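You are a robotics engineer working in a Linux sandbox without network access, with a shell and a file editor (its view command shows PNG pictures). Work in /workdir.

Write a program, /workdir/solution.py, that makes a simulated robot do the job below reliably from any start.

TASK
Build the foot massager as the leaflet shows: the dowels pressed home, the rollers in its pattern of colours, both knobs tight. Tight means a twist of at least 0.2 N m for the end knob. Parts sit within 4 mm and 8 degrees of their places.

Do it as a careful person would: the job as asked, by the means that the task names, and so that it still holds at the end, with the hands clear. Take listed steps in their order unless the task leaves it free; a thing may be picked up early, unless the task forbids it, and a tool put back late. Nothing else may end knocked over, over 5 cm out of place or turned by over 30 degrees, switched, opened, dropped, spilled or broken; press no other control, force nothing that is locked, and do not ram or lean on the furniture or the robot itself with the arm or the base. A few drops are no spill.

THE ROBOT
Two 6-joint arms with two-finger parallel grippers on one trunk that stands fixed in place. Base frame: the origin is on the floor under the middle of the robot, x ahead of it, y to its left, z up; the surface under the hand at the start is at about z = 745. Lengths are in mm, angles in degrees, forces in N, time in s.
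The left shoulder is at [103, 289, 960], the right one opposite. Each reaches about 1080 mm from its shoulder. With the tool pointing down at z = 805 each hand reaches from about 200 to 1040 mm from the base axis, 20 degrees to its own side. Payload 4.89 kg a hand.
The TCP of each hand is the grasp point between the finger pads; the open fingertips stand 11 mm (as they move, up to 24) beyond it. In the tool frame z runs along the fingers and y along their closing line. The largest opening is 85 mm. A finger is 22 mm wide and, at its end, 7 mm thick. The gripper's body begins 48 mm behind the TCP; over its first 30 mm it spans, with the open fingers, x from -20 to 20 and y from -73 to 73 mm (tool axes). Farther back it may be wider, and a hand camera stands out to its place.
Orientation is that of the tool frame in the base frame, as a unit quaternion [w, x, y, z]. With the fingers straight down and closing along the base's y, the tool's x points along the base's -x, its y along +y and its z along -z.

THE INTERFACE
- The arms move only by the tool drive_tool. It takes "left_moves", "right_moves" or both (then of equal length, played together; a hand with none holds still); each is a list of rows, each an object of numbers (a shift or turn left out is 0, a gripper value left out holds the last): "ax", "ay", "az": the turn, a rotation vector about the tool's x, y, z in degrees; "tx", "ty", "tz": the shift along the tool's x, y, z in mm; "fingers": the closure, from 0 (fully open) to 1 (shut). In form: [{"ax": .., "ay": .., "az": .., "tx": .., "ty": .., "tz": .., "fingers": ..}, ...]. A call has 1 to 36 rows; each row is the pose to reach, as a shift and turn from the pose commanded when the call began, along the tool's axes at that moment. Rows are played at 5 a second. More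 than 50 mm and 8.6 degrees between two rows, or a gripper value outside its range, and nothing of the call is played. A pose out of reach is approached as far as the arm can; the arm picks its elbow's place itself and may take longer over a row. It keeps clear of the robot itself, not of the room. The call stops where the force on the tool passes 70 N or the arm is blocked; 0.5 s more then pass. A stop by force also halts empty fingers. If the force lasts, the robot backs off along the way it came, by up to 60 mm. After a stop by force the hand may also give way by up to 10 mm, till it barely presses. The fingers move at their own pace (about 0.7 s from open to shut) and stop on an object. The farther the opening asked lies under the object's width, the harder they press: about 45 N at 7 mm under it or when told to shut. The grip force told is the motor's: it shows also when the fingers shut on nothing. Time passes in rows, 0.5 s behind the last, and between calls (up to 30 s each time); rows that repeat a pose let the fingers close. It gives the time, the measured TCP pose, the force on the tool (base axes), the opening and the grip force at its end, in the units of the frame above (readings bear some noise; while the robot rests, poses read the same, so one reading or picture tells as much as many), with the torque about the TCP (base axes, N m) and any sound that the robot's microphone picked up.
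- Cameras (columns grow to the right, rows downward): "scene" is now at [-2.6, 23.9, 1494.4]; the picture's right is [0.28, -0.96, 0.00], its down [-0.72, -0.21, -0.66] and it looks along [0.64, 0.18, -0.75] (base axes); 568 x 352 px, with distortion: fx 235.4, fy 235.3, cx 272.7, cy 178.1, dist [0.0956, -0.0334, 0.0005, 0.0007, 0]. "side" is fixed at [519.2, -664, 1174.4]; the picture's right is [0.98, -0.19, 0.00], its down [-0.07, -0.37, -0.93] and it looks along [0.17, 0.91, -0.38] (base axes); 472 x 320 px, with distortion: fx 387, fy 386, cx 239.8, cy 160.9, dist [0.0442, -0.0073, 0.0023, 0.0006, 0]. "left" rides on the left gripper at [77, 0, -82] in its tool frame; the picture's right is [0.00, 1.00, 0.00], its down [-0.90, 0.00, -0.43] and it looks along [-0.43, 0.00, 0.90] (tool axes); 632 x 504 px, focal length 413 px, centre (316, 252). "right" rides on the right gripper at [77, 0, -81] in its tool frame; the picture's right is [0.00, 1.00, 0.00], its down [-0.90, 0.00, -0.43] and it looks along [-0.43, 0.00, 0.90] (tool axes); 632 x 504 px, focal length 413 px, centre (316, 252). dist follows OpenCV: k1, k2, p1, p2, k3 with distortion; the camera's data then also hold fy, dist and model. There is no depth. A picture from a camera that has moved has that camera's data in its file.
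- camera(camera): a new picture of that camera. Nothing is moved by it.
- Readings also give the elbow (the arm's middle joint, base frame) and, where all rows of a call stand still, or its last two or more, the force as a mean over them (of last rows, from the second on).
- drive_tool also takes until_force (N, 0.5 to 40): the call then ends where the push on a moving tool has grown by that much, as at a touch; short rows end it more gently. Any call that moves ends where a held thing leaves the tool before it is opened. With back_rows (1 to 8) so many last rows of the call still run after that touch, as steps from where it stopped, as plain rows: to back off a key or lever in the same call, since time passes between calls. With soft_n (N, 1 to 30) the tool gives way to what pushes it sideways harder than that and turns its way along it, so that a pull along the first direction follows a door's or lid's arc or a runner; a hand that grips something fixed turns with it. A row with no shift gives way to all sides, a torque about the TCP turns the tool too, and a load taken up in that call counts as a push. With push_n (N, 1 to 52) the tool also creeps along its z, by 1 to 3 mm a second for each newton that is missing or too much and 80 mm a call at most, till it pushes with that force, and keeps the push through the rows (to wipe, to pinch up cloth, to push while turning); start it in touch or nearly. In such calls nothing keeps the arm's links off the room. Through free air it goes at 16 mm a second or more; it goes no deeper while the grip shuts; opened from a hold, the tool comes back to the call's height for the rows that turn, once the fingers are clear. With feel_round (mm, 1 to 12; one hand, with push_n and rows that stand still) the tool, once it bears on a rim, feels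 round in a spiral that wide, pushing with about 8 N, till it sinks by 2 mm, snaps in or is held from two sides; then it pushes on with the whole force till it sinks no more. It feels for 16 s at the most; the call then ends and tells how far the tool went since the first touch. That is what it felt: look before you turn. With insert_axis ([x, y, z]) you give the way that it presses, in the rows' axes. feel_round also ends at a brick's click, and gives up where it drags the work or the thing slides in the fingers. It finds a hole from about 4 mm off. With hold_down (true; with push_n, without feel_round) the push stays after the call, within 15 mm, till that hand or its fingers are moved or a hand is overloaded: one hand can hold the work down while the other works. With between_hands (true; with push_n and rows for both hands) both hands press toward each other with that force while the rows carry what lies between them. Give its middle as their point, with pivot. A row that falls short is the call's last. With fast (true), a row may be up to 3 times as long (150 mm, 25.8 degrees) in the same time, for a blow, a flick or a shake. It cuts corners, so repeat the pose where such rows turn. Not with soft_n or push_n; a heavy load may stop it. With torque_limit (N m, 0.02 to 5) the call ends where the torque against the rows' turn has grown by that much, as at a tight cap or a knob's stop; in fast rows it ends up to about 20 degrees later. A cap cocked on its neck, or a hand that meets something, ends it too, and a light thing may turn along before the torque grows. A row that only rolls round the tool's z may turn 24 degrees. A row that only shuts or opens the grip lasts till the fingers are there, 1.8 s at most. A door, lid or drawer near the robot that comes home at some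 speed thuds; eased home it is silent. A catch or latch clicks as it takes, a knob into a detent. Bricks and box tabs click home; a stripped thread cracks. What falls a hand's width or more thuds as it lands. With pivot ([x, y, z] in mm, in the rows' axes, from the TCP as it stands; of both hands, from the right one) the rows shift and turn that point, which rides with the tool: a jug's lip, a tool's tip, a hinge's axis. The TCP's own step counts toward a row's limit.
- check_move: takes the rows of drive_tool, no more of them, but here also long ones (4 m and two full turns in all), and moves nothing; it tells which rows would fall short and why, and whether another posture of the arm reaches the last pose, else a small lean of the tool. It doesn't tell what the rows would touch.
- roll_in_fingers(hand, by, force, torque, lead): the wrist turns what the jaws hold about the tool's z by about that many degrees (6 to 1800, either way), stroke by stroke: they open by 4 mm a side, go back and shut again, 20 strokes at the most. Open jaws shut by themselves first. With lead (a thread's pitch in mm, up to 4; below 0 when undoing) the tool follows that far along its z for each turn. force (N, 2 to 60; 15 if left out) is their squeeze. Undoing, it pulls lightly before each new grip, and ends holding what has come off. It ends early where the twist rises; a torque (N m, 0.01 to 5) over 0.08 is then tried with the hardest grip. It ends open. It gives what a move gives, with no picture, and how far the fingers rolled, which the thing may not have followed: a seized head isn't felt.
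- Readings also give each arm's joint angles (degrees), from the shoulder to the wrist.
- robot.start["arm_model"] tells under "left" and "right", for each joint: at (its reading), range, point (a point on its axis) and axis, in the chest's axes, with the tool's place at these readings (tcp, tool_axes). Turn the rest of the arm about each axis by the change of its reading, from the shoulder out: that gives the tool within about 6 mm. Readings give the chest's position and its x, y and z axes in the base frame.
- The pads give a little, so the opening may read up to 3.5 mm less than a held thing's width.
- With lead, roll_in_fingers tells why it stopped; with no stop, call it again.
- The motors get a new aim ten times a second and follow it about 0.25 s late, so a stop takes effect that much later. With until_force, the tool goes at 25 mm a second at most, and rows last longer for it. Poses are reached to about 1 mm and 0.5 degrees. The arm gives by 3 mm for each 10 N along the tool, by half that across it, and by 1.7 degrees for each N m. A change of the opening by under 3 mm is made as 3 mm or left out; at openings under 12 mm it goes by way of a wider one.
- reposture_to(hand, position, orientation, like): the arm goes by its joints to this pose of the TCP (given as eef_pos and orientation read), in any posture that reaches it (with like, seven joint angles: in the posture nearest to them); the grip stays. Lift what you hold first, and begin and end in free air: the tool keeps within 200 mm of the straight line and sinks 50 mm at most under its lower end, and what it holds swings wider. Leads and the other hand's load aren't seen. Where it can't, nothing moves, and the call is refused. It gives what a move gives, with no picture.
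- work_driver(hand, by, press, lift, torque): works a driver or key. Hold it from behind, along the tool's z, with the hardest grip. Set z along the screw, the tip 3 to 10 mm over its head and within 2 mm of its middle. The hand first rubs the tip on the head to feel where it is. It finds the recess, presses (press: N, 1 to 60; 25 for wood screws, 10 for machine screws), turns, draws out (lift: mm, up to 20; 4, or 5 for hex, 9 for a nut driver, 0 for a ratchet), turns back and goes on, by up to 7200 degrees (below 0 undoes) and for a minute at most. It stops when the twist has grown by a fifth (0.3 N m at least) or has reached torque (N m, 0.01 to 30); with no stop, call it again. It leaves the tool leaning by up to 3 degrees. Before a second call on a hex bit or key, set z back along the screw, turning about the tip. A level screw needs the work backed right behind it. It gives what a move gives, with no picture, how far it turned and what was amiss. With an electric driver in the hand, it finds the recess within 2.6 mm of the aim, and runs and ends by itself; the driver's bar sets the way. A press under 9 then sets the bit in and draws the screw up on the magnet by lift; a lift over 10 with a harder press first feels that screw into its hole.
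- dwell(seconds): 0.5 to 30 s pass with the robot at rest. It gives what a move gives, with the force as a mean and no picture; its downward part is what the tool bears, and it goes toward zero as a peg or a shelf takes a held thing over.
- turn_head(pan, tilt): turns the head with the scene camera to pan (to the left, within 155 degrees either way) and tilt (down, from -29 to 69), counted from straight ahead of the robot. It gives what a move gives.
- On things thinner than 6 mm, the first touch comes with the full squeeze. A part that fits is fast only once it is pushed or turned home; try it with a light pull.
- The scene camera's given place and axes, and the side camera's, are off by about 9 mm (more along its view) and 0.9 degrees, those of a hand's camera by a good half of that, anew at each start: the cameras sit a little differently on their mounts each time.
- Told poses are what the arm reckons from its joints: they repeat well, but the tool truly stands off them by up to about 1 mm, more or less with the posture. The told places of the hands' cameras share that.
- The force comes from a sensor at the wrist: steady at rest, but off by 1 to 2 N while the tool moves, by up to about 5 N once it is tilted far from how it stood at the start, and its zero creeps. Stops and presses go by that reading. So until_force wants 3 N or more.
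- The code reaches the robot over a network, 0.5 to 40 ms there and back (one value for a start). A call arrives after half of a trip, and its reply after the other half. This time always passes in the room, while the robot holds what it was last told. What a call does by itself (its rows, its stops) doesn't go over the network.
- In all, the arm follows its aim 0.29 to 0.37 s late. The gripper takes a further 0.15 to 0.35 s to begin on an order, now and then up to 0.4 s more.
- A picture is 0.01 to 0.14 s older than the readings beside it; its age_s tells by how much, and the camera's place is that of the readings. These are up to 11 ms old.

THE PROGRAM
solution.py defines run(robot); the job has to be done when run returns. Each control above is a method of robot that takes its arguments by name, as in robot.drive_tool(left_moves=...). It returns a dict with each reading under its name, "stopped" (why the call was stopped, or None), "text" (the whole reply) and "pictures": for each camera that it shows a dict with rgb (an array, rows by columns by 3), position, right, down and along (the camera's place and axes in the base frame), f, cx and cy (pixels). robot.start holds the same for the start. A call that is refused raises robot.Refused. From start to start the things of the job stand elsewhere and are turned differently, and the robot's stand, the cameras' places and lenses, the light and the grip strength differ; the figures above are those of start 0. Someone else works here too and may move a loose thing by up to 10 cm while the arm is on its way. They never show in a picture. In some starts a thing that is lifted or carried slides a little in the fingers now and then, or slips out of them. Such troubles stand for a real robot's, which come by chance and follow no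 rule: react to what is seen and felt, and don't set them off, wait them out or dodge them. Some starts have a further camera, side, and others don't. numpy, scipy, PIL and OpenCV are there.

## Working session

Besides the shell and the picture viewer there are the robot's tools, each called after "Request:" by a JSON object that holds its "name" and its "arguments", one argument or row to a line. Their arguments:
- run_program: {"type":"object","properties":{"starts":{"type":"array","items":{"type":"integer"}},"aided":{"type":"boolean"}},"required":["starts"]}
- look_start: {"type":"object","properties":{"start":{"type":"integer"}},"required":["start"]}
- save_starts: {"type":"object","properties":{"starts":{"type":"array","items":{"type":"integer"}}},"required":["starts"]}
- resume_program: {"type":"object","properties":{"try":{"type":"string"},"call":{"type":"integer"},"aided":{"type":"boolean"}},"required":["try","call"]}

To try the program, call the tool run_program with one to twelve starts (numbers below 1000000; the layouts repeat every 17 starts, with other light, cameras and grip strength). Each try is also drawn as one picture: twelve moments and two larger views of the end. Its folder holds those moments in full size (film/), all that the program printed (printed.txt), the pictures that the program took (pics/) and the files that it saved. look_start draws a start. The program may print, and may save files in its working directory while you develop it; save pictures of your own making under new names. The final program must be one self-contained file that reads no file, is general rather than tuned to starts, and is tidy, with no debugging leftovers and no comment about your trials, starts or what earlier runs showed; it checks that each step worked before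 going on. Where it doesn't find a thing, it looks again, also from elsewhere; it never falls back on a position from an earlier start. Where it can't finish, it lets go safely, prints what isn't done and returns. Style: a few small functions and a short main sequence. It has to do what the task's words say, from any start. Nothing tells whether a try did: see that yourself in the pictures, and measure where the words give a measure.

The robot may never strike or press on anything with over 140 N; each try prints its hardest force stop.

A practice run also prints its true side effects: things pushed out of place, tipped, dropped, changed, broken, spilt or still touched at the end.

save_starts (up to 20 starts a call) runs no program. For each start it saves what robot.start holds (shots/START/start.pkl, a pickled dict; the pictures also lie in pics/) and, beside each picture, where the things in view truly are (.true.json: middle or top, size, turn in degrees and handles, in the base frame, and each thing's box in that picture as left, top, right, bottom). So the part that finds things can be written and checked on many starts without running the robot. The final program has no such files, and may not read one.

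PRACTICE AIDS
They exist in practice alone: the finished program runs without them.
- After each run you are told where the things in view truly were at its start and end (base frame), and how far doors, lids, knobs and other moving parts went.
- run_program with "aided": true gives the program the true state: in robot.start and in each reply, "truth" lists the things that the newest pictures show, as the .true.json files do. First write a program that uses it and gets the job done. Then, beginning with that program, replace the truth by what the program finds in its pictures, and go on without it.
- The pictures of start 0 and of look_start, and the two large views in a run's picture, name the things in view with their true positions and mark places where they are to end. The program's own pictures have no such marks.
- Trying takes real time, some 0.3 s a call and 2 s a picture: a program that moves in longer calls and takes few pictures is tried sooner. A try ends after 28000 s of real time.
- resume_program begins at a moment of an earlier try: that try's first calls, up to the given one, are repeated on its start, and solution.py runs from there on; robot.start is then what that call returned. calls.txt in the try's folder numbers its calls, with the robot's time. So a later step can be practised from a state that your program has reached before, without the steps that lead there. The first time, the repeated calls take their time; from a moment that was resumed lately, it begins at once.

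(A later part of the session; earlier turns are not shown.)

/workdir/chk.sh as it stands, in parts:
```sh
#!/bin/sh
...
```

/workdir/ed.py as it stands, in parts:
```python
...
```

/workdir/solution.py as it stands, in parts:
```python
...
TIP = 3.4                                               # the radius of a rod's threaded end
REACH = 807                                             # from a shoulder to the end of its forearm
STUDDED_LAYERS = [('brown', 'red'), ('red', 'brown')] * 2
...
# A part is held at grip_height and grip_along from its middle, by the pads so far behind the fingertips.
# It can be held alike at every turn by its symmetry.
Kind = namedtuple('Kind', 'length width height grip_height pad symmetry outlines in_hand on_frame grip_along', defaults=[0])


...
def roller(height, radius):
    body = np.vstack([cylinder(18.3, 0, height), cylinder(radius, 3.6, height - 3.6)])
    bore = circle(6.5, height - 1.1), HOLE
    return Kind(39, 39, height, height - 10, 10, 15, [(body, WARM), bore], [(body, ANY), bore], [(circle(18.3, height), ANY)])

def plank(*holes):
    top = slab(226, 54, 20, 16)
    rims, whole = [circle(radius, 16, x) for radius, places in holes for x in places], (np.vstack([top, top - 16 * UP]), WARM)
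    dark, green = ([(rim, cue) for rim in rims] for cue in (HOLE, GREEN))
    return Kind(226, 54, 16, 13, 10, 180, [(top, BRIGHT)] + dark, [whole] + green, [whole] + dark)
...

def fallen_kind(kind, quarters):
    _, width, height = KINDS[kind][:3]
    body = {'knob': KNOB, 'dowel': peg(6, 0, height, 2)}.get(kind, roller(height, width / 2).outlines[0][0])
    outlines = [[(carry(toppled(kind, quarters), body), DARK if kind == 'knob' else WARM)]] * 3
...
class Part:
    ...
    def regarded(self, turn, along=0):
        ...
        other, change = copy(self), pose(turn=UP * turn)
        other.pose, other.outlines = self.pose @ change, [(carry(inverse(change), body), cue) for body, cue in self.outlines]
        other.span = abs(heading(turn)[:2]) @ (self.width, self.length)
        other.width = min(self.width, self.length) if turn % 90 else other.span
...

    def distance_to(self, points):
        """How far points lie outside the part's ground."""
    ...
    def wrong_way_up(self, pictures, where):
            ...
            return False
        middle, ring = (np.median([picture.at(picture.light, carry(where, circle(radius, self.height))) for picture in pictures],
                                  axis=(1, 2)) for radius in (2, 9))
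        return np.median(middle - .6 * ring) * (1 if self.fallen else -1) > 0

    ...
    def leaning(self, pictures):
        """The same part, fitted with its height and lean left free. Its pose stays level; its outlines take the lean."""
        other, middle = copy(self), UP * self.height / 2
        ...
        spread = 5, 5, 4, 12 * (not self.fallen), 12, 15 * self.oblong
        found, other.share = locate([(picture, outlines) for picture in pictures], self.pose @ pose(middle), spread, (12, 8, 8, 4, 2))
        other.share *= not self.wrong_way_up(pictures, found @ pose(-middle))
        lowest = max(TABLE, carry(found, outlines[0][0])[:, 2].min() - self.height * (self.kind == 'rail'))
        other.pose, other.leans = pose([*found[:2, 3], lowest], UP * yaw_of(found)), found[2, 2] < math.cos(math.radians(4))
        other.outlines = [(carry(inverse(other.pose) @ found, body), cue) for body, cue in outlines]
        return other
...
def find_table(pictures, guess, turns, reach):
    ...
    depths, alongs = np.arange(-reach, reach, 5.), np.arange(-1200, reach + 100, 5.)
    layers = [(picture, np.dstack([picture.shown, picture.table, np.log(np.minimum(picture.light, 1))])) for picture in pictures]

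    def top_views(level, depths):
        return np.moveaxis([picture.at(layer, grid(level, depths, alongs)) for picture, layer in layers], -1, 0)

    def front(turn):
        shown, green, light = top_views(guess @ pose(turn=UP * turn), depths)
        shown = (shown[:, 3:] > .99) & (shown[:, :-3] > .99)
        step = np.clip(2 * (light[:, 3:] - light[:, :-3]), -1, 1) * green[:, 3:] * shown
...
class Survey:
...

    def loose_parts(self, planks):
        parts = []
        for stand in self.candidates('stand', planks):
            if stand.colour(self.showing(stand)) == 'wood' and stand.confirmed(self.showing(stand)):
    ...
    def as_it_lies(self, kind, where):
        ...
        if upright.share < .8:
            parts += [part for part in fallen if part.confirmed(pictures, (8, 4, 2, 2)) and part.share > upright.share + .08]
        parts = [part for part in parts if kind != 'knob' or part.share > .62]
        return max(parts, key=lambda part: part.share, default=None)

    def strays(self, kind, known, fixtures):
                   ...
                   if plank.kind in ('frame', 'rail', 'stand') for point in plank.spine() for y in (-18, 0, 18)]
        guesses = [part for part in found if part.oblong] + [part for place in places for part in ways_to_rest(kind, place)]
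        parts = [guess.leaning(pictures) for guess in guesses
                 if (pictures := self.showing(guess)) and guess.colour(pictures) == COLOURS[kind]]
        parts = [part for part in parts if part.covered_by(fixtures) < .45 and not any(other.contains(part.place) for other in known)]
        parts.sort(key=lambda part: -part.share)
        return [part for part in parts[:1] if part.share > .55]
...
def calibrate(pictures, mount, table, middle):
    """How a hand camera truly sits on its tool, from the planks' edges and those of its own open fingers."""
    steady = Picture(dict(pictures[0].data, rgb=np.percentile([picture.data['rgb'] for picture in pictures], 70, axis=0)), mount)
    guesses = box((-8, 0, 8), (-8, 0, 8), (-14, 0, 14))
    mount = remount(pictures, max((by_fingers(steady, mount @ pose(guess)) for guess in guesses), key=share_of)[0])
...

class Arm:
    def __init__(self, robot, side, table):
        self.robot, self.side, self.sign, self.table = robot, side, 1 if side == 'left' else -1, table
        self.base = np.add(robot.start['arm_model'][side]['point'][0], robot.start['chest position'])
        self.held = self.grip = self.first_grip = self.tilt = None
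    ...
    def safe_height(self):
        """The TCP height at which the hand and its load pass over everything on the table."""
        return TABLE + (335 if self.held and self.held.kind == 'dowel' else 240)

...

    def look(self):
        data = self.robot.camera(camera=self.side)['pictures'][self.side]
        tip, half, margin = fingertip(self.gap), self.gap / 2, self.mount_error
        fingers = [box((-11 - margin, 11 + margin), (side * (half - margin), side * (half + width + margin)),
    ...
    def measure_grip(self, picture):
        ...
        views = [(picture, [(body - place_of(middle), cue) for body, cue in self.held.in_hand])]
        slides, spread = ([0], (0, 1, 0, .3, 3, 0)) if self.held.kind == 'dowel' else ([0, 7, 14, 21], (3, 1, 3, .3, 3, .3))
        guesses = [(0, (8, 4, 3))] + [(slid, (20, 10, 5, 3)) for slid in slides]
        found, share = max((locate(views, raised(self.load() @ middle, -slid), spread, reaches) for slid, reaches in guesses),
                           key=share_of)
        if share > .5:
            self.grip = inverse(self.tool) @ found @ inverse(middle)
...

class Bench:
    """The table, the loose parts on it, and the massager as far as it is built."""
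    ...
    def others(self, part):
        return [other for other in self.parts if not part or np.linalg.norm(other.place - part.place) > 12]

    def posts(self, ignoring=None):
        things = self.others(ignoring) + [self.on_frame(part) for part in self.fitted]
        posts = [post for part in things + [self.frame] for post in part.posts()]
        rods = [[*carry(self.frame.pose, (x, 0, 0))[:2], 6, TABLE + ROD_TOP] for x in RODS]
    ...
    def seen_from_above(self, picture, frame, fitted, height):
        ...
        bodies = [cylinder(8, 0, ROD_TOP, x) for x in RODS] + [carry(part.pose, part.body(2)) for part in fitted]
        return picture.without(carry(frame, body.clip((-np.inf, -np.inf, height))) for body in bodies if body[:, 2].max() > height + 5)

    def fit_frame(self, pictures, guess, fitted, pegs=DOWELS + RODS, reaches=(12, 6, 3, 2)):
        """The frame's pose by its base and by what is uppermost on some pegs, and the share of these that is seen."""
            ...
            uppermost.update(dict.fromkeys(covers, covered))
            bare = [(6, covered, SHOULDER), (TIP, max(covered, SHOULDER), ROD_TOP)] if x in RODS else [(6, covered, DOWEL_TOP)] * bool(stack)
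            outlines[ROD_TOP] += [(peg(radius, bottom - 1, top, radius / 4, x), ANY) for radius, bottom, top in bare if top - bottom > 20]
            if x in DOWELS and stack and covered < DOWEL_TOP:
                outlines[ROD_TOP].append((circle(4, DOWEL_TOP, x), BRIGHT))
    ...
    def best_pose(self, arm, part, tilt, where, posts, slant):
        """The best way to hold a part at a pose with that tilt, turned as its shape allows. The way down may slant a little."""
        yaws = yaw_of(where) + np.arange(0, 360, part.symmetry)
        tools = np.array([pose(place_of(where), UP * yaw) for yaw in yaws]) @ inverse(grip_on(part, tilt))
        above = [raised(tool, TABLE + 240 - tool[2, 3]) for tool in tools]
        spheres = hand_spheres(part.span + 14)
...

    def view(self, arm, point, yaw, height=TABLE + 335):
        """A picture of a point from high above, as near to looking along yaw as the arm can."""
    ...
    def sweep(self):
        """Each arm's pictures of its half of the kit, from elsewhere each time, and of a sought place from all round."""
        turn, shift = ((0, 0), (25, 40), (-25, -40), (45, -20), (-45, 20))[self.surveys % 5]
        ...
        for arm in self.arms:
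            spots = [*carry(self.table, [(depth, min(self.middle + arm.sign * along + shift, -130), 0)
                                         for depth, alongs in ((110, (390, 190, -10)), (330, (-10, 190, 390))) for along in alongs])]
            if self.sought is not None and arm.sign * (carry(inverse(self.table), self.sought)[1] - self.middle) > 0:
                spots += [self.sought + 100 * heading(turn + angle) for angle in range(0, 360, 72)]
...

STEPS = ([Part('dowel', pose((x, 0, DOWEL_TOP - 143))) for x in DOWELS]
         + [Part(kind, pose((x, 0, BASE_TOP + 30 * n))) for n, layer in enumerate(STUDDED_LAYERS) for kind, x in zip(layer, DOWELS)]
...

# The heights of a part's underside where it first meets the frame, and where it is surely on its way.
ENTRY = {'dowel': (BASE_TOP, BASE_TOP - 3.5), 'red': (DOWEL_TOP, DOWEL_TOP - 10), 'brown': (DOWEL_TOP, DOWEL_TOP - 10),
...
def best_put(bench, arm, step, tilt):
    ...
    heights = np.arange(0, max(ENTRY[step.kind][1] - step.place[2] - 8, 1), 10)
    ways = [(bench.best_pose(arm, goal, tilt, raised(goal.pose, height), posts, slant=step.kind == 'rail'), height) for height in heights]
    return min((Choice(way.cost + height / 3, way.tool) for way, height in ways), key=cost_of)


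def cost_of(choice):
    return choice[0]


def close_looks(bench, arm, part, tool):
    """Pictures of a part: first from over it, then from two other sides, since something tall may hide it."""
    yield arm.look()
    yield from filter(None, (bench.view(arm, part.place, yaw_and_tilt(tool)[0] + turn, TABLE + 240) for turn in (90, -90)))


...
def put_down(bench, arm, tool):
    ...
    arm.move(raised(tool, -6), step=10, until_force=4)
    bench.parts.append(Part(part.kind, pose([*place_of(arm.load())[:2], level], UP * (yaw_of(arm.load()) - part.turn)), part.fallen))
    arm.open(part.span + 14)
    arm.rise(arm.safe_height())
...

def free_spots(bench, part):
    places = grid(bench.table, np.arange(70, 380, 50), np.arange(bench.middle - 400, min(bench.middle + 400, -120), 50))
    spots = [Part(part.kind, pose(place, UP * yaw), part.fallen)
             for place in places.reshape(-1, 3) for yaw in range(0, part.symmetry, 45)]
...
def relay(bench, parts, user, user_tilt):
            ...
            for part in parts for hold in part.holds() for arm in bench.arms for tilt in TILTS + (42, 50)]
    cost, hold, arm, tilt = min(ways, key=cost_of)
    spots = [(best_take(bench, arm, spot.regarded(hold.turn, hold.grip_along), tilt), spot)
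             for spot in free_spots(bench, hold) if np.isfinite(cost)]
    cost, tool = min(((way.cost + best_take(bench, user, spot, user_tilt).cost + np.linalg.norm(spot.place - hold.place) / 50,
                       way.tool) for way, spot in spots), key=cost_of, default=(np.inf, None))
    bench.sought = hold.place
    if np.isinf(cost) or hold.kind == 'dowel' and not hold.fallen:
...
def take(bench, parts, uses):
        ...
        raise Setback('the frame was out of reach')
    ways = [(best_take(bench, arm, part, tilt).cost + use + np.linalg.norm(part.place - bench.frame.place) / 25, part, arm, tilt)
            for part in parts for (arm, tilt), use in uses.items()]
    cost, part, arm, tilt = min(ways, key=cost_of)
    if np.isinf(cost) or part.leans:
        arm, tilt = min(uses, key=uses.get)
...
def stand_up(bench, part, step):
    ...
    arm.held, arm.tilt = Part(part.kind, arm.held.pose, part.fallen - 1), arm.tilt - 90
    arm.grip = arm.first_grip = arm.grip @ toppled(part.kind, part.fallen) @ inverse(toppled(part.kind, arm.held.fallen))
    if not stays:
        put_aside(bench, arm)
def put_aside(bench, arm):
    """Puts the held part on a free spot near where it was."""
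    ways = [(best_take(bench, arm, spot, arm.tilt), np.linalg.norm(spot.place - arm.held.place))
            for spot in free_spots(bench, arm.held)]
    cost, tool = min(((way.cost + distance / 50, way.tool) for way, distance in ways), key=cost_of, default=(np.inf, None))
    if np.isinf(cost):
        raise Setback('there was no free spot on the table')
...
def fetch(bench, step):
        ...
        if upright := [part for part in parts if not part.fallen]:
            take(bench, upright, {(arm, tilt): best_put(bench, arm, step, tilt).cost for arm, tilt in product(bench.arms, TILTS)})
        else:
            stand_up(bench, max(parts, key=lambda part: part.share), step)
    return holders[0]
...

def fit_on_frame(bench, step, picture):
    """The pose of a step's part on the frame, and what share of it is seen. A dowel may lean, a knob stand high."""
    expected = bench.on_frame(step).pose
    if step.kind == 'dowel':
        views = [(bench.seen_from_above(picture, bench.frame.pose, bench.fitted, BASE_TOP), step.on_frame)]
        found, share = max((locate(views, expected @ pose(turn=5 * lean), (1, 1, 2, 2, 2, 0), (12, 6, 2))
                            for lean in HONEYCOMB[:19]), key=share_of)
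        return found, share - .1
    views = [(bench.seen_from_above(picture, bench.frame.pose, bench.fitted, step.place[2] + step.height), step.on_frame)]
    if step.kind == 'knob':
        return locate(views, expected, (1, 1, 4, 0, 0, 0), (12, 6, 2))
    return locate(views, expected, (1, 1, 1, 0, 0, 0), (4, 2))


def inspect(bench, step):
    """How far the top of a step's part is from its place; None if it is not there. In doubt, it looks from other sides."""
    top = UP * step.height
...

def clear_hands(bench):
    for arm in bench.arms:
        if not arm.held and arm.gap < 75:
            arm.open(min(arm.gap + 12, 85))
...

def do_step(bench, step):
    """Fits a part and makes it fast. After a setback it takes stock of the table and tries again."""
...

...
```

```bash
cd /workdir && python3 - <<'E'
from ed import *
rep(A,"REACH = 807 ","CLEAR, HIGH = TABLE + 240, TABLE + 335                  # TCP heights that pass over everything; the second with a dowel\nREACH = 807 ")
rep(A,"# TCP heights that pass over everything; the second with a dowel","# the TCP passes over everything, also with a dowel")
# parts
rep(C,"""Kind = namedtuple('Kind', 'length width height grip_height pad symmetry outlines in_hand on_frame grip_along', defaults=[0])""",
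"""Kind = namedtuple('Kind', 'length width height grip_height pad symmetry outlines in_hand on_frame grip_along',
                  defaults=[0])""")
rep(C,"# It can be held alike at every turn by its symmetry.","# It can be held alike at every turn by its symmetry. Its outlines are those on the table, in the hand and on the frame.")
rep(C,"""    bore = circle(6.5, height - 1.1), HOLE
    return Kind(39, 39, height, height - 10, 10, 15, [(body, WARM), bore], [(body, ANY), bore], [(circle(18.3, height), ANY)])""",
"""    bore, rim = (circle(6.5, height - 1.1), HOLE), (circle(18.3, height), ANY)
    return Kind(39, 39, height, height - 10, 10, 15, [(body, WARM), bore], [(body, ANY), bore], [rim])""")
rep(C,"""    top = slab(226, 54, 20, 16)
    rims, whole = [circle(radius, 16, x) for radius, places in holes for x in places], (np.vstack([top, top - 16 * UP]), WARM)
""",'''    """The frame's base or the rail, with holes given as (radius, places)."""
    top = slab(226, 54, 20, 16)
    whole = np.vstack([top, top - 16 * UP]), WARM
    rims = [circle(radius, 16, x) for radius, places in holes for x in places]
''')
rep(C,"def fallen_kind(kind, quarters):\n",'def fallen_kind(kind, quarters):\n    """A round part as it lies on its side (one quarter turn) or stands on its head (two)."""\n')
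rep(C,"""        other.pose, other.outlines = self.pose @ change, [(carry(inverse(change), body), cue) for body, cue in self.outlines]
""","""        other.pose = self.pose @ change
        other.outlines = [(carry(inverse(change), body), cue) for body, cue in self.outlines]
""")
rep(C,"""        middle, ring = (np.median([picture.at(picture.light, carry(where, circle(radius, self.height))) for picture in pictures],
                                  axis=(1, 2)) for radius in (2, 9))
""","""        circles = [carry(where, circle(radius, self.height)) for radius in (2, 9)]
        middle, ring = np.median([[picture.at(picture.light, points) for picture in pictures] for points in circles],
                                 axis=(2, 3))
""")
rep(C,"The same part, fitted with its height and lean left free. Its pose stays level; its outlines take the lean.","The same part, fitted with its height and lean free. Its pose stays level; its outlines take the lean.")
rep(C,"""        found, other.share = locate([(picture, outlines) for picture in pictures], self.pose @ pose(middle), spread, (12, 8, 8, 4, 2))
""","""        views = [(picture, outlines) for picture in pictures]
        found, other.share = locate(views, self.pose @ pose(middle), spread, (12, 8, 8, 4, 2))
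""")
rep(C,"""        other.pose, other.leans = pose([*found[:2, 3], lowest], UP * yaw_of(found)), found[2, 2] < math.cos(math.radians(4))
""","""        other.pose = pose([*found[:2, 3], lowest], UP * yaw_of(found))
        other.leans = found[2, 2] < math.cos(math.radians(4))
""")
rep(C,"""    layers = [(picture, np.dstack([picture.shown, picture.table, np.log(np.minimum(picture.light, 1))])) for picture in pictures]
""","""    layers = [(picture, np.dstack([picture.shown, picture.table, np.log(np.minimum(picture.light, 1))]))
              for picture in pictures]
""")
rep(C,"    def front(turn):\n",'    def front(turn):\n        """The longest straight step from dark to table top at that turn: its length, the turn and its depth."""\n')
rep(C,"    def loose_parts(self, planks):\n",'    def loose_parts(self, planks):\n        """The stand with its dowels, the rollers and the knobs."""\n')
rep(C,"""            parts += [part for part in fallen if part.confirmed(pictures, (8, 4, 2, 2)) and part.share > upright.share + .08]
""","""            parts += [part for part in fallen
                      if part.confirmed(pictures, (8, 4, 2, 2)) and part.share > upright.share + .08]
""")
rep(C,"""        guesses = [part for part in found if part.oblong] + [part for place in places for part in ways_to_rest(kind, place)]
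""","""        guesses = [part for part in found if part.oblong]
        guesses += [part for place in places for part in ways_to_rest(kind, place)]
""")
rep(C,"""        parts = [part for part in parts if part.covered_by(fixtures) < .45 and not any(other.contains(part.place) for other in known)]
""","""        parts = [part for part in parts
                 if part.covered_by(fixtures) < .45 and not any(other.contains(part.place) for other in known)]
""")
rep(C,"""    steady = Picture(dict(pictures[0].data, rgb=np.percentile([picture.data['rgb'] for picture in pictures], 70, axis=0)), mount)
""","""    blend = np.percentile([picture.data['rgb'] for picture in pictures], 70, axis=0)
    steady = Picture(dict(pictures[0].data, rgb=blend), mount)
""")
# arm
rep(D,"""        slides, spread = ([0], (0, 1, 0, .3, 3, 0)) if self.held.kind == 'dowel' else ([0, 7, 14, 21], (3, 1, 3, .3, 3, .3))
        guesses = [(0, (8, 4, 3))] + [(slid, (20, 10, 5, 3)) for slid in slides]
        found, share = max((locate(views, raised(self.load() @ middle, -slid), spread, reaches) for slid, reaches in guesses),
                           key=share_of)
""","""        dowel = self.held.kind == 'dowel'
        spread = (0, 1, 0, .3, 3, 0) if dowel else (3, 1, 3, .3, 3, .3)
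        guesses = [(0, (8, 4, 3))] + [(slid, (20, 10, 5, 3)) for slid in ([0] if dowel else [0, 7, 14, 21])]
        found, share = max((locate(views, raised(self.load() @ middle, -slid), spread, reaches)
                            for slid, reaches in guesses), key=share_of)
""")
rep(D,"        return TABLE + (335 if self.held and self.held.kind == 'dowel' else 240)","        return HIGH if self.held and self.held.kind == 'dowel' else CLEAR")
rep(D,"    def look(self):\n",'    def look(self):\n        """A picture by the hand\'s camera, without the fingers and what they hold."""\n')
rep(D,"class Arm:\n",'class Arm:\n    """One arm with its hand camera and the part that it holds; grip is that part\'s pose in the tool."""\n\n')
# bench
rep(E,"""        return picture.without(carry(frame, body.clip((-np.inf, -np.inf, height))) for body in bodies if body[:, 2].max() > height + 5)
""","""        return picture.without(carry(frame, body.clip((-np.inf, -np.inf, height)))
                               for body in bodies if body[:, 2].max() > height + 5)
""")
rep(E,"""            bare = [(6, covered, SHOULDER), (TIP, max(covered, SHOULDER), ROD_TOP)] if x in RODS else [(6, covered, DOWEL_TOP)] * bool(stack)
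            outlines[ROD_TOP] += [(peg(radius, bottom - 1, top, radius / 4, x), ANY) for radius, bottom, top in bare if top - bottom > 20]
""","""            rod = [(6, covered, SHOULDER), (TIP, max(covered, SHOULDER), ROD_TOP)]
            bare = rod if x in RODS else [(6, covered, DOWEL_TOP)] * bool(stack)
            outlines[ROD_TOP] += [(peg(radius, bottom - 1, top, radius / 4, x), ANY)
                                  for radius, bottom, top in bare if top - bottom > 20]
""")
rep(E,"The best way to hold a part at a pose with that tilt, turned as its shape allows. The way down may slant a little.","The best way to hold a part at a pose with that tilt. With slant, the way down need not be plumb.")
rep(E,"Each arm's pictures of its half of the kit, from elsewhere each time, and of a sought place from all round.","Each arm's pictures of its half of the kit, from elsewhere each time, and from all round a sought place.")
rep(E,"""            spots = [*carry(self.table, [(depth, min(self.middle + arm.sign * along + shift, -130), 0)
                                         for depth, alongs in ((110, (390, 190, -10)), (330, (-10, 190, 390))) for along in alongs])]
""","""            spots = [carry(self.table, (depth, min(self.middle + arm.sign * along + shift, -130), 0))
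                     for depth, alongs in ((110, (390, 190, -10)), (330, (-10, 190, 390))) for along in alongs]
""")
rep(E,"    def posts(self, ignoring=None):\n",'    def posts(self, ignoring=None):\n        """All that stands on the table, as upright cylinders: x, y, radius, top."""\n')
rep(E,"height=TABLE + 335","height=HIGH"); rep(E,"TABLE + 240","CLEAR")
# job
rep(F,"TABLE + 240","CLEAR")
sub(F,"STEPS = (","# The heights","""def stacked(layers, pegs):
    return [Part(kind, pose((x, 0, BASE_TOP + KINDS[kind].height * n)))
            for n, layer in enumerate(layers) for kind, x in zip(layer, pegs)]


# The parts in the leaflet's order, each at its pose on the frame.
STEPS = ([Part('dowel', pose((x, 0, DOWEL_TOP - 143))) for x in DOWELS]
         + stacked(STUDDED_LAYERS, DOWELS) + stacked(RIBBED_LAYERS, RODS)
         + [Part('rail', pose(UP * SHOULDER))] + [Part('knob', pose((x, 0, SHOULDER + 16))) for x in RODS])

""")
rep(F,"""    ways = [(bench.best_pose(arm, goal, tilt, raised(goal.pose, height), posts, slant=step.kind == 'rail'), height) for height in heights]
    return min((Choice(way.cost + height / 3, way.tool) for way, height in ways), key=cost_of)
""","""    ways = [bench.best_pose(arm, goal, tilt, raised(goal.pose, height), posts, slant=step.kind == 'rail')
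            for height in heights]
    return min((Choice(way.cost + height / 3, way.tool) for way, height in zip(ways, heights)), key=cost_of)
""")
rep(F,"""def cost_of(choice):
    return choice[0]


""","")
rep(E,"""class Bench:""","""def cost_of(choice):
    return choice[0]


def cheapest(choices):
    return min(choices, key=cost_of, default=Choice(np.inf, None))


class Bench:""")
rep(F,"    return min((Choice(way.cost + height / 3, way.tool) for way, height in zip(ways, heights)), key=cost_of)","    return cheapest(Choice(way.cost + height / 3, way.tool) for way, height in zip(ways, heights))")
rep(F,"""    bench.parts.append(Part(part.kind, pose([*place_of(arm.load())[:2], level], UP * (yaw_of(arm.load()) - part.turn)), part.fallen))
""","""    where = pose([*place_of(arm.load())[:2], level], UP * (yaw_of(arm.load()) - part.turn))
    bench.parts.append(Part(part.kind, where, part.fallen))
""")
rep(F,"""    cost, tool = min(((way.cost + best_take(bench, user, spot, user_tilt).cost + np.linalg.norm(spot.place - hold.place) / 50,
                       way.tool) for way, spot in spots), key=cost_of, default=(np.inf, None))
""","""    cost, tool = cheapest((way.cost + best_take(bench, user, spot, user_tilt).cost + spot.apart(hold) / 50, way.tool)
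                          for way, spot in spots)
""")
rep(F,"""    ways = [(best_take(bench, arm, part, tilt).cost + use + np.linalg.norm(part.place - bench.frame.place) / 25, part, arm, tilt)
            for part in parts for (arm, tilt), use in uses.items()]
    cost, part, arm, tilt = min(ways, key=cost_of)
""","""    cost, part, arm, tilt = cheapest(
        (best_take(bench, arm, part, tilt).cost + use + part.apart(bench.frame) / 25, part, arm, tilt)
        for part in parts for (arm, tilt), use in uses.items())
""")
rep(F,"    cost, hold, arm, tilt = min(ways, key=cost_of)","    cost, hold, arm, tilt = cheapest(ways)")
rep(F,"""    ways = [(best_take(bench, arm, spot, arm.tilt), np.linalg.norm(spot.place - arm.held.place))
            for spot in free_spots(bench, arm.held)]
    cost, tool = min(((way.cost + distance / 50, way.tool) for way, distance in ways), key=cost_of, default=(np.inf, None))
""","""    ways = [(best_take(bench, arm, spot, arm.tilt), spot) for spot in free_spots(bench, arm.held)]
    cost, tool = cheapest((way.cost + spot.apart(arm.held) / 50, way.tool) for way, spot in ways)
""")
rep(C,"    def distance_to(self, points):","""    def apart(self, other):
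        return np.linalg.norm(self.place - other.place)

    def distance_to(self, points):""")
rep(E,"np.linalg.norm(other.place - part.place) > 12","other.apart(part) > 12")
rep(F,"""    arm.grip = arm.first_grip = arm.grip @ toppled(part.kind, part.fallen) @ inverse(toppled(part.kind, arm.held.fallen))
""","""    quarter_turn = toppled(part.kind, part.fallen) @ inverse(toppled(part.kind, arm.held.fallen))
    arm.grip = arm.first_grip = arm.grip @ quarter_turn
""")
rep(F,"""            take(bench, upright, {(arm, tilt): best_put(bench, arm, step, tilt).cost for arm, tilt in product(bench.arms, TILTS)})
""","""            take(bench, upright, {(arm, tilt): best_put(bench, arm, step, tilt).cost
                                  for arm, tilt in product(bench.arms, TILTS)})
""")
sub(F,"def fit_on_frame(","def inspect(",'''def fit_on_frame(bench, step, picture):
    """The pose of a step's part on the frame, and what share of it is seen. A dowel may lean, a knob stand high."""
    expected, level = bench.on_frame(step).pose, BASE_TOP if step.kind == 'dowel' else step.place[2] + step.height
    views = [(bench.seen_from_above(picture, bench.frame.pose, bench.fitted, level), step.on_frame)]
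    if step.kind == 'dowel':
        found, share = max((locate(views, expected @ pose(turn=5 * lean), (1, 1, 2, 2, 2, 0), (12, 6, 2))
                            for lean in HONEYCOMB[:19]), key=share_of)
        return found, share - .1                        # the best of many guesses flatters
    if step.kind == 'knob':
        return locate(views, expected, (1, 1, 4, 0, 0, 0), (12, 6, 2))
    return locate(views, expected, (1, 1, 1, 0, 0, 0), (4, 2))


''')
rep(F,"How far the top of a step's part is from its place; None if it is not there. In doubt, it looks from other sides.","How far the top of a step's part is off its place, or None if it is not there. In doubt, it looks again.")
rep(F,"def free_spots(bench, part):\n",'def free_spots(bench, part):\n    """The part as it could stand elsewhere on the table, with room around it."""\n')
rep(F,"def clear_hands(bench):\n",'def clear_hands(bench):\n    """Loosens empty fingers from whatever they are round, and lifts both hands."""\n')
sub(F,"def do_step(","def leave(",'''def fit_part(bench, step, again):
    """Sets the part of a step on the frame, unless an earlier attempt has left it there, and makes it fast."""
    if step.kind == 'rail' and not again:
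        straighten(bench, STEPS[:2])
    if not again or any(arm.held for arm in bench.arms) or (offset := inspect(bench, step)) is None:
        set_on(bench, fetch(bench, step), step)
        if (offset := inspect(bench, step)) is None:
            raise Setback(f'a {step.kind} part did not stay in its place')
    if step.kind == 'dowel':
        if np.linalg.norm(offset[:2]) > 7:
            set_upright(bench, step, offset)
        press_home(bench, step)
        straighten(bench, [step])
    if step.kind == 'knob':
        tighten(bench, step)


def do_step(bench, step):
    """Does a step and tells whether it worked. After a setback it takes stock of the table and tries again."""
    bench.holds_tried, bench.sought = [], None
    for arm in bench.arms:
        arm.heard = ''
    for attempt in range(10):
        try:
            if attempt:
                clear_hands(bench)
            if attempt or not bench.frame:
                bench.survey(step.kind)
                say('  survey', dict(__import__('collections').Counter(p.kind for p in bench.parts)))  # DEV
            fit_part(bench, step, again=attempt > 0)
            bench.fitted.append(step)
            return True
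        except (Setback, bench.robot.Refused) as setback:
            say('SETBACK', len(bench.robot.calls), setback)  # DEV
            print('Setback:', setback)
    return False


''')
E
cat > same.py <<'E'
# same.py RUN: the current src against a recorded run; reports the first call whose arguments differ
import dev,sys,glob,numpy as np
g={'say':lambda *a:None,'show':dev.show,'true_frame':lambda T:None,'print':lambda *a:None}
exec(''.join(open(f).read() for f in sorted(glob.glob('/workdir/src/*.py'))),g)
def diff(a,b):
    if isinstance(a,dict): return max([diff(a[k],b[k]) for k in a]+[0]) if set(a)==set(b) else 99
    if isinstance(a,list): return max([diff(x,y) for x,y in zip(a,b)]+[0]) if len(a)==len(b) else 99
    return (a!=b)*99 if isinstance(a,str) else abs(a-b)
class R(dev.Replay):
    def __getattr__(s,name):
        f=dev.Replay.__getattr__(s,name)
        def call(**kw):
            if s.n<len(s.calls) and (d:=diff(kw,s.calls[s.n][1]))>.02: raise s.End(f'differs at {s.n} by {d}')
            return f(**kw)
        return call
for run in sys.argv[1:]:
    r=R(run); r.t=0
    try: g['run'](r); print(run,'same',r.n,len(r.calls),flush=True)
    except R.End as e: print(run,e,len(r.calls),flush=True)
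E
./final.sh; awk 'length($0) > 120 {print NR": "$0}' solution.py; (OMP_NUM_THREADS=1 timeout 480 python3 same.py 054_start225 > s1.txt 2>&1 &  OMP_NUM_THREADS=1 timeout 480 python3 same.py 054_start223 054_start226 > s2.txt 2>&1; wait); cat s1.txt s2.txt
```

```text
1422 solution.py
054_start225 same 714 714
054_start223 same 676 676
054_start226 same 638 638
```

```bash
cd /workdir; ./mk.sh devlog.py
```

```text
1486 solution.py
```

Request:
{"name": "run_program", "arguments": {
  "starts": [228,229,230,231,232,233,234,235,236,238,239,240]
}}

```text
start 228: the program ran to its end; ended at 1333 s after 660 calls; force stops 0; side effects: none; picture: runs/056_start228/film.png
truly, at the start (base frame, mm): massager frame middle [766.0, 89.0, 827.0], turned -98.0 degrees; ribbed roller middle [894.0, 254.0, 765.0], turned 168.0 degrees; ribbed roller middle [953.0, 339.0, 765.0], turned -158.0 degrees; ribbed roller middle [989.0, -200.0, 765.0], turned 30.0 degrees; brown studded roller middle [810.0, 273.0, 760.0], turned -42.0 degrees; red studded roller middle [831.0, 389.0, 760.0], turned -146.0 degrees; brown studded roller middle [662.0, -173.0, 760.0], turned 27.0 degrees; red studded roller middle [730.0, -132.0, 760.0], turned 170.0 degrees; red studded roller middle [724.0, 484.0, 760.0], turned 159.0 degrees; brown studded roller middle [758.0, -268.0, 760.0], turned 150.0 degrees; red studded roller middle [675.0, 29.0, 760.0], turned -150.0 degrees; brown studded roller middle [670.0, 249.0, 760.0], turned -10.0 degrees; ribbed roller middle [732.0, 337.0, 765.0], turned -131.0 degrees; ribbed roller middle [847.0, -73.0, 765.0], turned -163.0 degrees; ribbed roller middle [662.0, 178.0, 765.0], turned -22.0 degrees; side rail middle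 [886.0, 97.0, 753.0], turned 82.0 degrees
truly, at the end (base frame, mm): massager frame middle [768.0, 92.0, 827.0], turned -98.0 degrees; ribbed roller middle [779.0, 172.0, 821.0], turned 128.0 degrees; ribbed roller middle [779.0, 172.0, 861.0], turned 133.0 degrees; ribbed roller middle [757.0, 12.0, 861.0], turned 66.0 degrees; brown studded roller middle [772.0, 118.0, 776.0], turned -106.0 degrees; red studded roller middle [764.0, 65.0, 836.0], turned 124.0 degrees; brown studded roller middle [772.0, 118.0, 836.0], turned 2.0 degrees; red studded roller middle [772.0, 118.0, 806.0], turned -163.0 degrees; red studded roller middle [772.0, 118.0, 866.0], turned 33.0 degrees; brown studded roller middle [764.0, 65.0, 866.0], turned -160.0 degrees; red studded roller middle [764.0, 65.0, 776.0], turned -140.0 degrees; brown studded roller middle [764.0, 65.0, 806.0], turned -104.0 degrees; ribbed roller middle [757.0, 12.0, 781.0], turned 145.0 degrees; ribbed roller middle [757.0, 12.0, 821.0], turned -127.0 degrees; ribbed roller middle [779.0, 172.0, 781.0], turned -88.0 degrees; side rail middle [768.0, 92.0, 891.0], turned 82.0 degrees
Setback: the fingers missed a red part

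start 229: the program ran to its end; ended at 1310 s after 653 calls; force stops 0; side effects: none; picture: runs/056_start229/film.png
truly, at the start (base frame, mm): massager frame middle [730.0, 115.0, 827.0], turned -90.0 degrees; ribbed roller middle [653.0, 351.0, 765.0], turned 33.0 degrees; ribbed roller middle [658.0, 103.0, 765.0], turned 97.0 degrees; ribbed roller middle [726.0, -158.0, 765.0], turned 13.0 degrees; brown studded roller middle [569.0, 121.0, 760.0], turned 28.0 degrees; red studded roller middle [723.0, 363.0, 760.0], turned 152.0 degrees; brown studded roller middle [809.0, -258.0, 760.0], turned 99.0 degrees; red studded roller middle [649.0, -208.0, 760.0], turned -14.0 degrees; red studded roller middle [880.0, 60.0, 760.0], turned -84.0 degrees; brown studded roller middle [778.0, -72.0, 760.0], turned -59.0 degrees; red studded roller middle [656.0, 18.0, 760.0], turned -111.0 degrees; brown studded roller middle [616.0, 219.0, 760.0], turned -110.0 degrees; ribbed roller middle [687.0, 277.0, 765.0], turned 40.0 degrees; ribbed roller middle [624.0, -63.0, 765.0], turned 48.0 degrees; ribbed roller middle [583.0, 47.0, 765.0], turned 103.0 degrees; side rail middle [853.0, 277.0, 753.0], turned -106.0 degrees
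truly, at the end (base frame, mm): massager frame middle [732.0, 116.0, 827.0], turned -90.0 degrees; ribbed roller middle [732.0, 197.0, 861.0], turned -25.0 degrees; ribbed roller middle [732.0, 197.0, 781.0], turned 41.0 degrees; ribbed roller middle [732.0, 35.0, 861.0], turned 54.0 degrees; brown studded roller middle [732.0, 143.0, 776.0], turned 12.0 degrees; red studded roller middle [732.0, 143.0, 806.0], turned 110.0 degrees; brown studded roller middle [733.0, 88.0, 866.0], turned 113.0 degrees; red studded roller middle [733.0, 88.0, 836.0], turned 46.0 degrees; red studded roller middle [732.0, 143.0, 866.0], turned -112.0 degrees; brown studded roller middle [732.0, 142.0, 836.0], turned -89.0 degrees; red studded roller middle [733.0, 89.0, 776.0], turned -112.0 degrees; brown studded roller middle [733.0, 89.0, 806.0], turned -116.0 degrees; ribbed roller middle [732.0, 196.0, 821.0], turned -11.0 degrees; ribbed roller middle [732.0, 35.0, 821.0], turned 4.0 degrees; ribbed roller middle [732.0, 34.0, 781.0], turned 142.0 degrees; side rail middle [733.0, 116.0, 891.0], turned 90.0 degrees
Setback: a ribbed part slipped out of the fingers

start 230: the program ran to its end; ended at 1172 s after 607 calls; force stops 0; side effects: none; picture: runs/056_start230/film.png
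truly, at the start (base frame, mm): massager frame middle [619.0, 179.0, 827.0], turned -92.0 degrees; ribbed roller middle [663.0, 476.0, 765.0], turned -124.0 degrees; ribbed roller middle [575.0, 495.0, 765.0], turned 174.0 degrees; ribbed roller middle [621.0, -167.0, 765.0], turned 1.0 degrees; brown studded roller middle [533.0, 387.0, 760.0], turned 101.0 degrees; red studded roller middle [463.0, 182.0, 760.0], turned -150.0 degrees; brown studded roller middle [643.0, -16.0, 760.0], turned -114.0 degrees; red studded roller middle [518.0, -131.0, 760.0], turned 14.0 degrees; red studded roller middle [727.0, 412.0, 760.0], turned -11.0 degrees; brown studded roller middle [670.0, -95.0, 760.0], turned 110.0 degrees; red studded roller middle [493.0, -23.0, 760.0], turned 88.0 degrees; brown studded roller middle [628.0, 355.0, 760.0], turned 32.0 degrees; ribbed roller middle [537.0, 141.0, 765.0], turned 113.0 degrees; ribbed roller middle [730.0, -224.0, 765.0], turned 136.0 degrees; ribbed roller middle [513.0, 55.0, 765.0], turned 57.0 degrees; side rail middle [775.0, 207.0, 753.0], turned 74.0 degrees
truly, at the end (base frame, mm): massager frame middle [621.0, 179.0, 827.0], turned -93.0 degrees; ribbed roller middle [625.0, 260.0, 861.0], turned 104.0 degrees; ribbed roller middle [617.0, 98.0, 861.0], turned 40.0 degrees; ribbed roller middle [625.0, 260.0, 821.0], turned -26.0 degrees; brown studded roller middle [620.0, 152.0, 866.0], turned 24.0 degrees; red studded roller middle [620.0, 152.0, 776.0], turned -154.0 degrees; brown studded roller middle [622.0, 206.0, 776.0], turned -91.0 degrees; red studded roller middle [620.0, 152.0, 836.0], turned -4.0 degrees; red studded roller middle [622.0, 206.0, 866.0], turned -119.0 degrees; brown studded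 roller middle [620.0, 152.0, 806.0], turned 142.0 degrees; red studded roller middle [622.0, 206.0, 806.0], turned 102.0 degrees; brown studded roller middle [622.0, 206.0, 836.0], turned -13.0 degrees; ribbed roller middle [624.0, 260.0, 781.0], turned 108.0 degrees; ribbed roller middle [617.0, 98.0, 821.0], turned -170.0 degrees; ribbed roller middle [616.0, 98.0, 781.0], turned 21.0 degrees; side rail middle [621.0, 179.0, 891.0], turned -93.0 degrees

start 231: the simulator could not run this start; take another

start 232: the program ran to its end; ended at 1307 s after 647 calls; force stops 0; side effects: none; picture: runs/056_start232/film.png
truly, at the start (base frame, mm): massager frame middle [691.0, 225.0, 827.0], turned -92.0 degrees; ribbed roller middle [546.0, 188.0, 765.0], turned -88.0 degrees; ribbed roller middle [649.0, 440.0, 765.0], turned 124.0 degrees; ribbed roller middle [653.0, 31.0, 765.0], turned 178.0 degrees; brown studded roller middle [801.0, 555.0, 760.0], turned -51.0 degrees; red studded roller middle [731.0, 567.0, 760.0], turned -105.0 degrees; brown studded roller middle [515.0, 29.0, 760.0], turned 106.0 degrees; red studded roller middle [937.0, -83.0, 760.0], turned 62.0 degrees; red studded roller middle [618.0, 340.0, 760.0], turned 121.0 degrees; brown studded roller middle [757.0, 39.0, 760.0], turned -9.0 degrees; red studded roller middle [590.0, 35.0, 760.0], turned 14.0 degrees; brown studded roller middle [856.0, 112.0, 760.0], turned 72.0 degrees; ribbed roller middle [765.0, 216.0, 765.0], turned 136.0 degrees; ribbed roller middle [555.0, 123.0, 765.0], turned 98.0 degrees; ribbed roller middle [577.0, -85.0, 765.0], turned 91.0 degrees; side rail middle [841.0, 301.0, 753.0], turned -90.0 degrees
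truly, at the end (base frame, mm): massager frame middle [696.0, 226.0, 827.0], turned -94.0 degrees; ribbed roller middle [702.0, 307.0, 781.0], turned 12.0 degrees; ribbed roller middle [689.0, 145.0, 821.0], turned 41.0 degrees; ribbed roller middle [703.0, 306.0, 821.0], turned -104.0 degrees; brown studded roller middle [695.0, 198.0, 866.0], turned -170.0 degrees; red studded roller middle [695.0, 199.0, 836.0], turned 90.0 degrees; brown studded roller middle [694.0, 199.0, 806.0], turned 91.0 degrees; red studded roller middle [699.0, 253.0, 866.0], turned 109.0 degrees; red studded roller middle [694.0, 199.0, 776.0], turned 91.0 degrees; brown studded roller middle [698.0, 253.0, 776.0], turned -30.0 degrees; red studded roller middle [698.0, 253.0, 806.0], turned 41.0 degrees; brown studded roller middle [699.0, 253.0, 836.0], turned 40.0 degrees; ribbed roller middle [689.0, 145.0, 861.0], turned -54.0 degrees; ribbed roller middle [690.0, 145.0, 781.0], turned 42.0 degrees; ribbed roller middle [703.0, 307.0, 861.0], turned 179.0 degrees; side rail middle [696.0, 226.0, 891.0], turned 86.0 degrees
Setback: a red part slipped out of the fingers

start 233: the simulator could not run this start; take another

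start 234: the program ran to its end; ended at 1311 s after 674 calls; force stops 0; side effects: none; picture: runs/056_start234/film.png
truly, at the start (base frame, mm): massager frame middle [713.0, 173.0, 827.0], turned -89.0 degrees; ribbed roller middle [795.0, 165.0, 765.0], turned -146.0 degrees; ribbed roller middle [808.0, 546.0, 765.0], turned 25.0 degrees; ribbed roller middle [571.0, -127.0, 765.0], turned 27.0 degrees; brown studded roller middle [751.0, 450.0, 760.0], turned 3.0 degrees; red studded roller middle [582.0, 233.0, 760.0], turned -76.0 degrees; brown studded roller middle [677.0, -9.0, 760.0], turned -75.0 degrees; red studded roller middle [599.0, -53.0, 760.0], turned -62.0 degrees; red studded roller middle [738.0, 9.0, 760.0], turned -5.0 degrees; brown studded roller middle [638.0, 51.0, 760.0], turned -89.0 degrees; red studded roller middle [921.0, 196.0, 760.0], turned 158.0 degrees; brown studded roller middle [611.0, 314.0, 760.0], turned 101.0 degrees; ribbed roller middle [696.0, 357.0, 765.0], turned -142.0 degrees; ribbed roller middle [735.0, -82.0, 765.0], turned -157.0 degrees; ribbed roller middle [565.0, 25.0, 765.0], turned 15.0 degrees; side rail middle [877.0, 386.0, 753.0], turned 76.0 degrees
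truly, at the end (base frame, mm): massager frame middle [725.0, 174.0, 827.0], turned -90.0 degrees; ribbed roller middle [726.0, 255.0, 821.0], turned 17.0 degrees; ribbed roller middle [725.0, 93.0, 861.0], turned -108.0 degrees; ribbed roller middle [725.0, 93.0, 821.0], turned 80.0 degrees; brown studded roller middle [726.0, 147.0, 866.0], turned -70.0 degrees; red studded roller middle [726.0, 147.0, 776.0], turned -112.0 degrees; brown studded roller middle [726.0, 201.0, 836.0], turned -82.0 degrees; red studded roller middle [726.0, 148.0, 836.0], turned -98.0 degrees; red studded roller middle [726.0, 201.0, 806.0], turned -25.0 degrees; brown studded roller middle [726.0, 201.0, 776.0], turned -121.0 degrees; red studded roller middle [726.0, 201.0, 866.0], turned 128.0 degrees; brown studded roller middle [726.0, 147.0, 806.0], turned 64.0 degrees; ribbed roller middle [725.0, 255.0, 781.0], turned 167.0 degrees; ribbed roller middle [726.0, 255.0, 861.0], turned -103.0 degrees; ribbed roller middle [725.0, 93.0, 781.0], turned -6.0 degrees; side rail middle [726.0, 174.0, 891.0], turned -90.0 degrees
Setback: the fingers missed a ribbed part
Setback: a ribbed part slipped out of the fingers

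start 235: the simulator could not run this start; take another

start 236: the program ran to its end; ended at 1267 s after 653 calls; force stops 0; side effects: none; picture: runs/056_start236/film.png
truly, at the start (base frame, mm): massager frame middle [746.0, 152.0, 827.0], turned 107.0 degrees; ribbed roller middle [617.0, 63.0, 765.0], turned 157.0 degrees; ribbed roller middle [643.0, 200.0, 765.0], turned -95.0 degrees; ribbed roller middle [578.0, -111.0, 765.0], turned -120.0 degrees; brown studded roller middle [624.0, 306.0, 760.0], turned -178.0 degrees; red studded roller middle [581.0, 389.0, 760.0], turned 139.0 degrees; brown studded roller middle [669.0, -10.0, 760.0], turned -50.0 degrees; red studded roller middle [740.0, -64.0, 760.0], turned 156.0 degrees; red studded roller middle [563.0, 222.0, 760.0], turned -172.0 degrees; brown studded roller middle [802.0, -198.0, 760.0], turned -87.0 degrees; red studded roller middle [857.0, 31.0, 760.0], turned 2.0 degrees; brown studded roller middle [729.0, 401.0, 760.0], turned -116.0 degrees; ribbed roller middle [735.0, 478.0, 765.0], turned 128.0 degrees; ribbed roller middle [558.0, -3.0, 765.0], turned 111.0 degrees; ribbed roller middle [893.0, -227.0, 765.0], turned 34.0 degrees; side rail middle [922.0, 164.0, 753.0], turned -90.0 degrees
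truly, at the end (base frame, mm): massager frame middle [748.0, 153.0, 827.0], turned 106.0 degrees; ribbed roller middle [771.0, 75.0, 781.0], turned 125.0 degrees; ribbed roller middle [725.0, 231.0, 781.0], turned -107.0 degrees; ribbed roller middle [771.0, 75.0, 821.0], turned -141.0 degrees; brown studded roller middle [756.0, 127.0, 806.0], turned 155.0 degrees; red studded roller middle [756.0, 127.0, 836.0], turned 84.0 degrees; brown studded roller middle [741.0, 179.0, 776.0], turned -36.0 degrees; red studded roller middle [741.0, 179.0, 806.0], turned 165.0 degrees; red studded roller middle [755.0, 127.0, 776.0], turned 177.0 degrees; brown studded roller middle [756.0, 127.0, 866.0], turned -9.0 degrees; red studded roller middle [741.0, 179.0, 866.0], turned -26.0 degrees; brown studded roller middle [741.0, 179.0, 836.0], turned -112.0 degrees; ribbed roller middle [725.0, 231.0, 861.0], turned -3.0 degrees; ribbed roller middle [726.0, 231.0, 821.0], turned 91.0 degrees; ribbed roller middle [771.0, 75.0, 861.0], turned 111.0 degrees; side rail middle [748.0, 153.0, 891.0], turned -74.0 degrees
Setback: the fingers missed a brown part

start 238: the simulator could not run this start; take another

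start 239: the program ran to its end; ended at 1261 s after 652 calls; force stops 0; side effects: none; picture: runs/056_start239/film.png
truly, at the start (base frame, mm): massager frame middle [673.0, -333.0, 827.0], turned -135.0 degrees; ribbed roller middle [501.0, -399.0, 765.0], turned 156.0 degrees; ribbed roller middle [991.0, -174.0, 765.0], turned -24.0 degrees; ribbed roller middle [748.0, -352.0, 765.0], turned 35.0 degrees; brown studded roller middle [908.0, -102.0, 760.0], turned 21.0 degrees; red studded roller middle [753.0, -174.0, 760.0], turned -93.0 degrees; brown studded roller middle [573.0, -239.0, 760.0], turned -79.0 degrees; red studded roller middle [552.0, -500.0, 760.0], turned 59.0 degrees; red studded roller middle [822.0, -297.0, 760.0], turned -31.0 degrees; brown studded roller middle [382.0, -511.0, 760.0], turned -164.0 degrees; red studded roller middle [351.0, -594.0, 760.0], turned -101.0 degrees; brown studded roller middle [658.0, -224.0, 760.0], turned 32.0 degrees; ribbed roller middle [904.0, -208.0, 765.0], turned 129.0 degrees; ribbed roller middle [395.0, -431.0, 765.0], turned -30.0 degrees; ribbed roller middle [489.0, -617.0, 765.0], turned -35.0 degrees; side rail middle [911.0, -345.0, 753.0], turned -140.0 degrees
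truly, at the end (base frame, mm): massager frame middle [673.0, -336.0, 827.0], turned -134.0 degrees; ribbed roller middle [729.0, -277.0, 781.0], turned 176.0 degrees; ribbed roller middle [617.0, -394.0, 861.0], turned -30.0 degrees; ribbed roller middle [617.0, -395.0, 821.0], turned -62.0 degrees; brown studded roller middle [655.0, -355.0, 866.0], turned 23.0 degrees; red studded roller middle [692.0, -316.0, 806.0], turned -93.0 degrees; brown studded roller middle [655.0, -356.0, 806.0], turned -66.0 degrees; red studded roller middle [655.0, -356.0, 836.0], turned 105.0 degrees; red studded roller middle [655.0, -356.0, 776.0], turned -62.0 degrees; brown studded roller middle [692.0, -317.0, 836.0], turned -86.0 degrees; red studded roller middle [692.0, -316.0, 866.0], turned -33.0 degrees; brown studded roller middle [692.0, -316.0, 776.0], turned 37.0 degrees; ribbed roller middle [729.0, -278.0, 821.0], turned 122.0 degrees; ribbed roller middle [730.0, -278.0, 861.0], turned 24.0 degrees; ribbed roller middle [617.0, -395.0, 781.0], turned 41.0 degrees; side rail middle [673.0, -336.0, 891.0], turned -133.0 degrees
Setback: the fingers missed a red part

start 240: the program ran to its end; ended at 1254 s after 628 calls; force stops 0; side effects: none; picture: runs/056_start240/film.png
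truly, at the start (base frame, mm): massager frame middle [781.0, 204.0, 827.0], turned -89.0 degrees; ribbed roller middle [659.0, 349.0, 765.0], turned 117.0 degrees; ribbed roller middle [715.0, 603.0, 765.0], turned -2.0 degrees; ribbed roller middle [843.0, -49.0, 765.0], turned -134.0 degrees; brown studded roller middle [714.0, 540.0, 760.0], turned 81.0 degrees; red studded roller middle [828.0, 435.0, 760.0], turned 114.0 degrees; brown studded roller middle [928.0, 125.0, 760.0], turned -41.0 degrees; red studded roller middle [709.0, 4.0, 760.0], turned 168.0 degrees; red studded roller middle [755.0, 414.0, 760.0], turned -148.0 degrees; brown studded roller middle [730.0, -142.0, 760.0], turned -152.0 degrees; red studded roller middle [673.0, 200.0, 760.0], turned 44.0 degrees; brown studded roller middle [632.0, 460.0, 760.0], turned -13.0 degrees; ribbed roller middle [829.0, 529.0, 765.0], turned 136.0 degrees; ribbed roller middle [674.0, 136.0, 765.0], turned -178.0 degrees; ribbed roller middle [638.0, 13.0, 765.0], turned 98.0 degrees; side rail middle [908.0, 282.0, 753.0], turned 59.0 degrees
truly, at the end (base frame, mm): massager frame middle [786.0, 203.0, 827.0], turned -87.0 degrees; ribbed roller middle [790.0, 122.0, 781.0], turned 55.0 degrees; ribbed roller middle [790.0, 123.0, 861.0], turned -171.0 degrees; ribbed roller middle [783.0, 284.0, 861.0], turned -178.0 degrees; brown studded roller middle [785.0, 230.0, 836.0], turned 60.0 degrees; red studded roller middle [785.0, 230.0, 866.0], turned 61.0 degrees; brown studded roller middle [788.0, 176.0, 866.0], turned -52.0 degrees; red studded roller middle [788.0, 176.0, 836.0], turned 136.0 degrees; red studded roller middle [785.0, 230.0, 806.0], turned 147.0 degrees; brown studded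 roller middle [788.0, 176.0, 806.0], turned -168.0 degrees; red studded roller middle [788.0, 176.0, 776.0], turned 26.0 degrees; brown studded roller middle [785.0, 230.0, 776.0], turned -64.0 degrees; ribbed roller middle [790.0, 123.0, 821.0], turned 12.0 degrees; ribbed roller middle [783.0, 284.0, 781.0], turned 133.0 degrees; ribbed roller middle [783.0, 284.0, 821.0], turned 60.0 degrees; side rail middle [787.0, 204.0, 891.0], turned -87.0 degrees
Setback: the fingers missed a brown part
```

```bash
cd /workdir; ./chk.sh 056 | grep -v thud; python3 t90.py 056
```

```text
== 056_start228: 19 steps
SETBACK 181 the fingers missed a red part
== 056_start229: 19 steps
SETBACK 323 a ribbed part slipped out of the fingers
== 056_start230: 19 steps
== 056_start231: 10 steps
== 056_start232: 19 steps
SETBACK 198 a red part slipped out of the fingers
== 056_start233: 10 steps
== 056_start234: 19 steps
SETBACK 362 the fingers missed a ribbed part
SETBACK 416 a ribbed part slipped out of the fingers
== 056_start235: 11 steps
== 056_start236: 19 steps
SETBACK 299 the fingers missed a brown part
== 056_start238: 11 steps
== 056_start239: 19 steps
SETBACK 285 the fingers missed a red part
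== 056_start240: 19 steps
SETBACK 215 the fingers missed a brown part
056_start228 dowel:try3 dowel:try3 red:absent[0.05] knob:relay
056_start229 dowel:try3 ribbed:absent[0.11]
056_start230 dowel:try3 ribbed:on0.6
056_start231 
056_start232 dowel:try3 red:absent[0.21]
056_start233 dowel:try3 dowel:try4
056_start234 dowel:try3 ribbed:absent[0.31] ribbed:absent[0.07]
056_start235 dowel:try3 brown:seen0.6
056_start236 dowel:try3 brown:absent[0.18] rail:seen0.55
056_start238 dowel:try3
056_start239 dowel:try6 dowel:try3 brown:seen0.6 red:absent[0.31] brown:seen0.61
056_start240 dowel:try3 dowel:try3 brown:absent[0.13]
```

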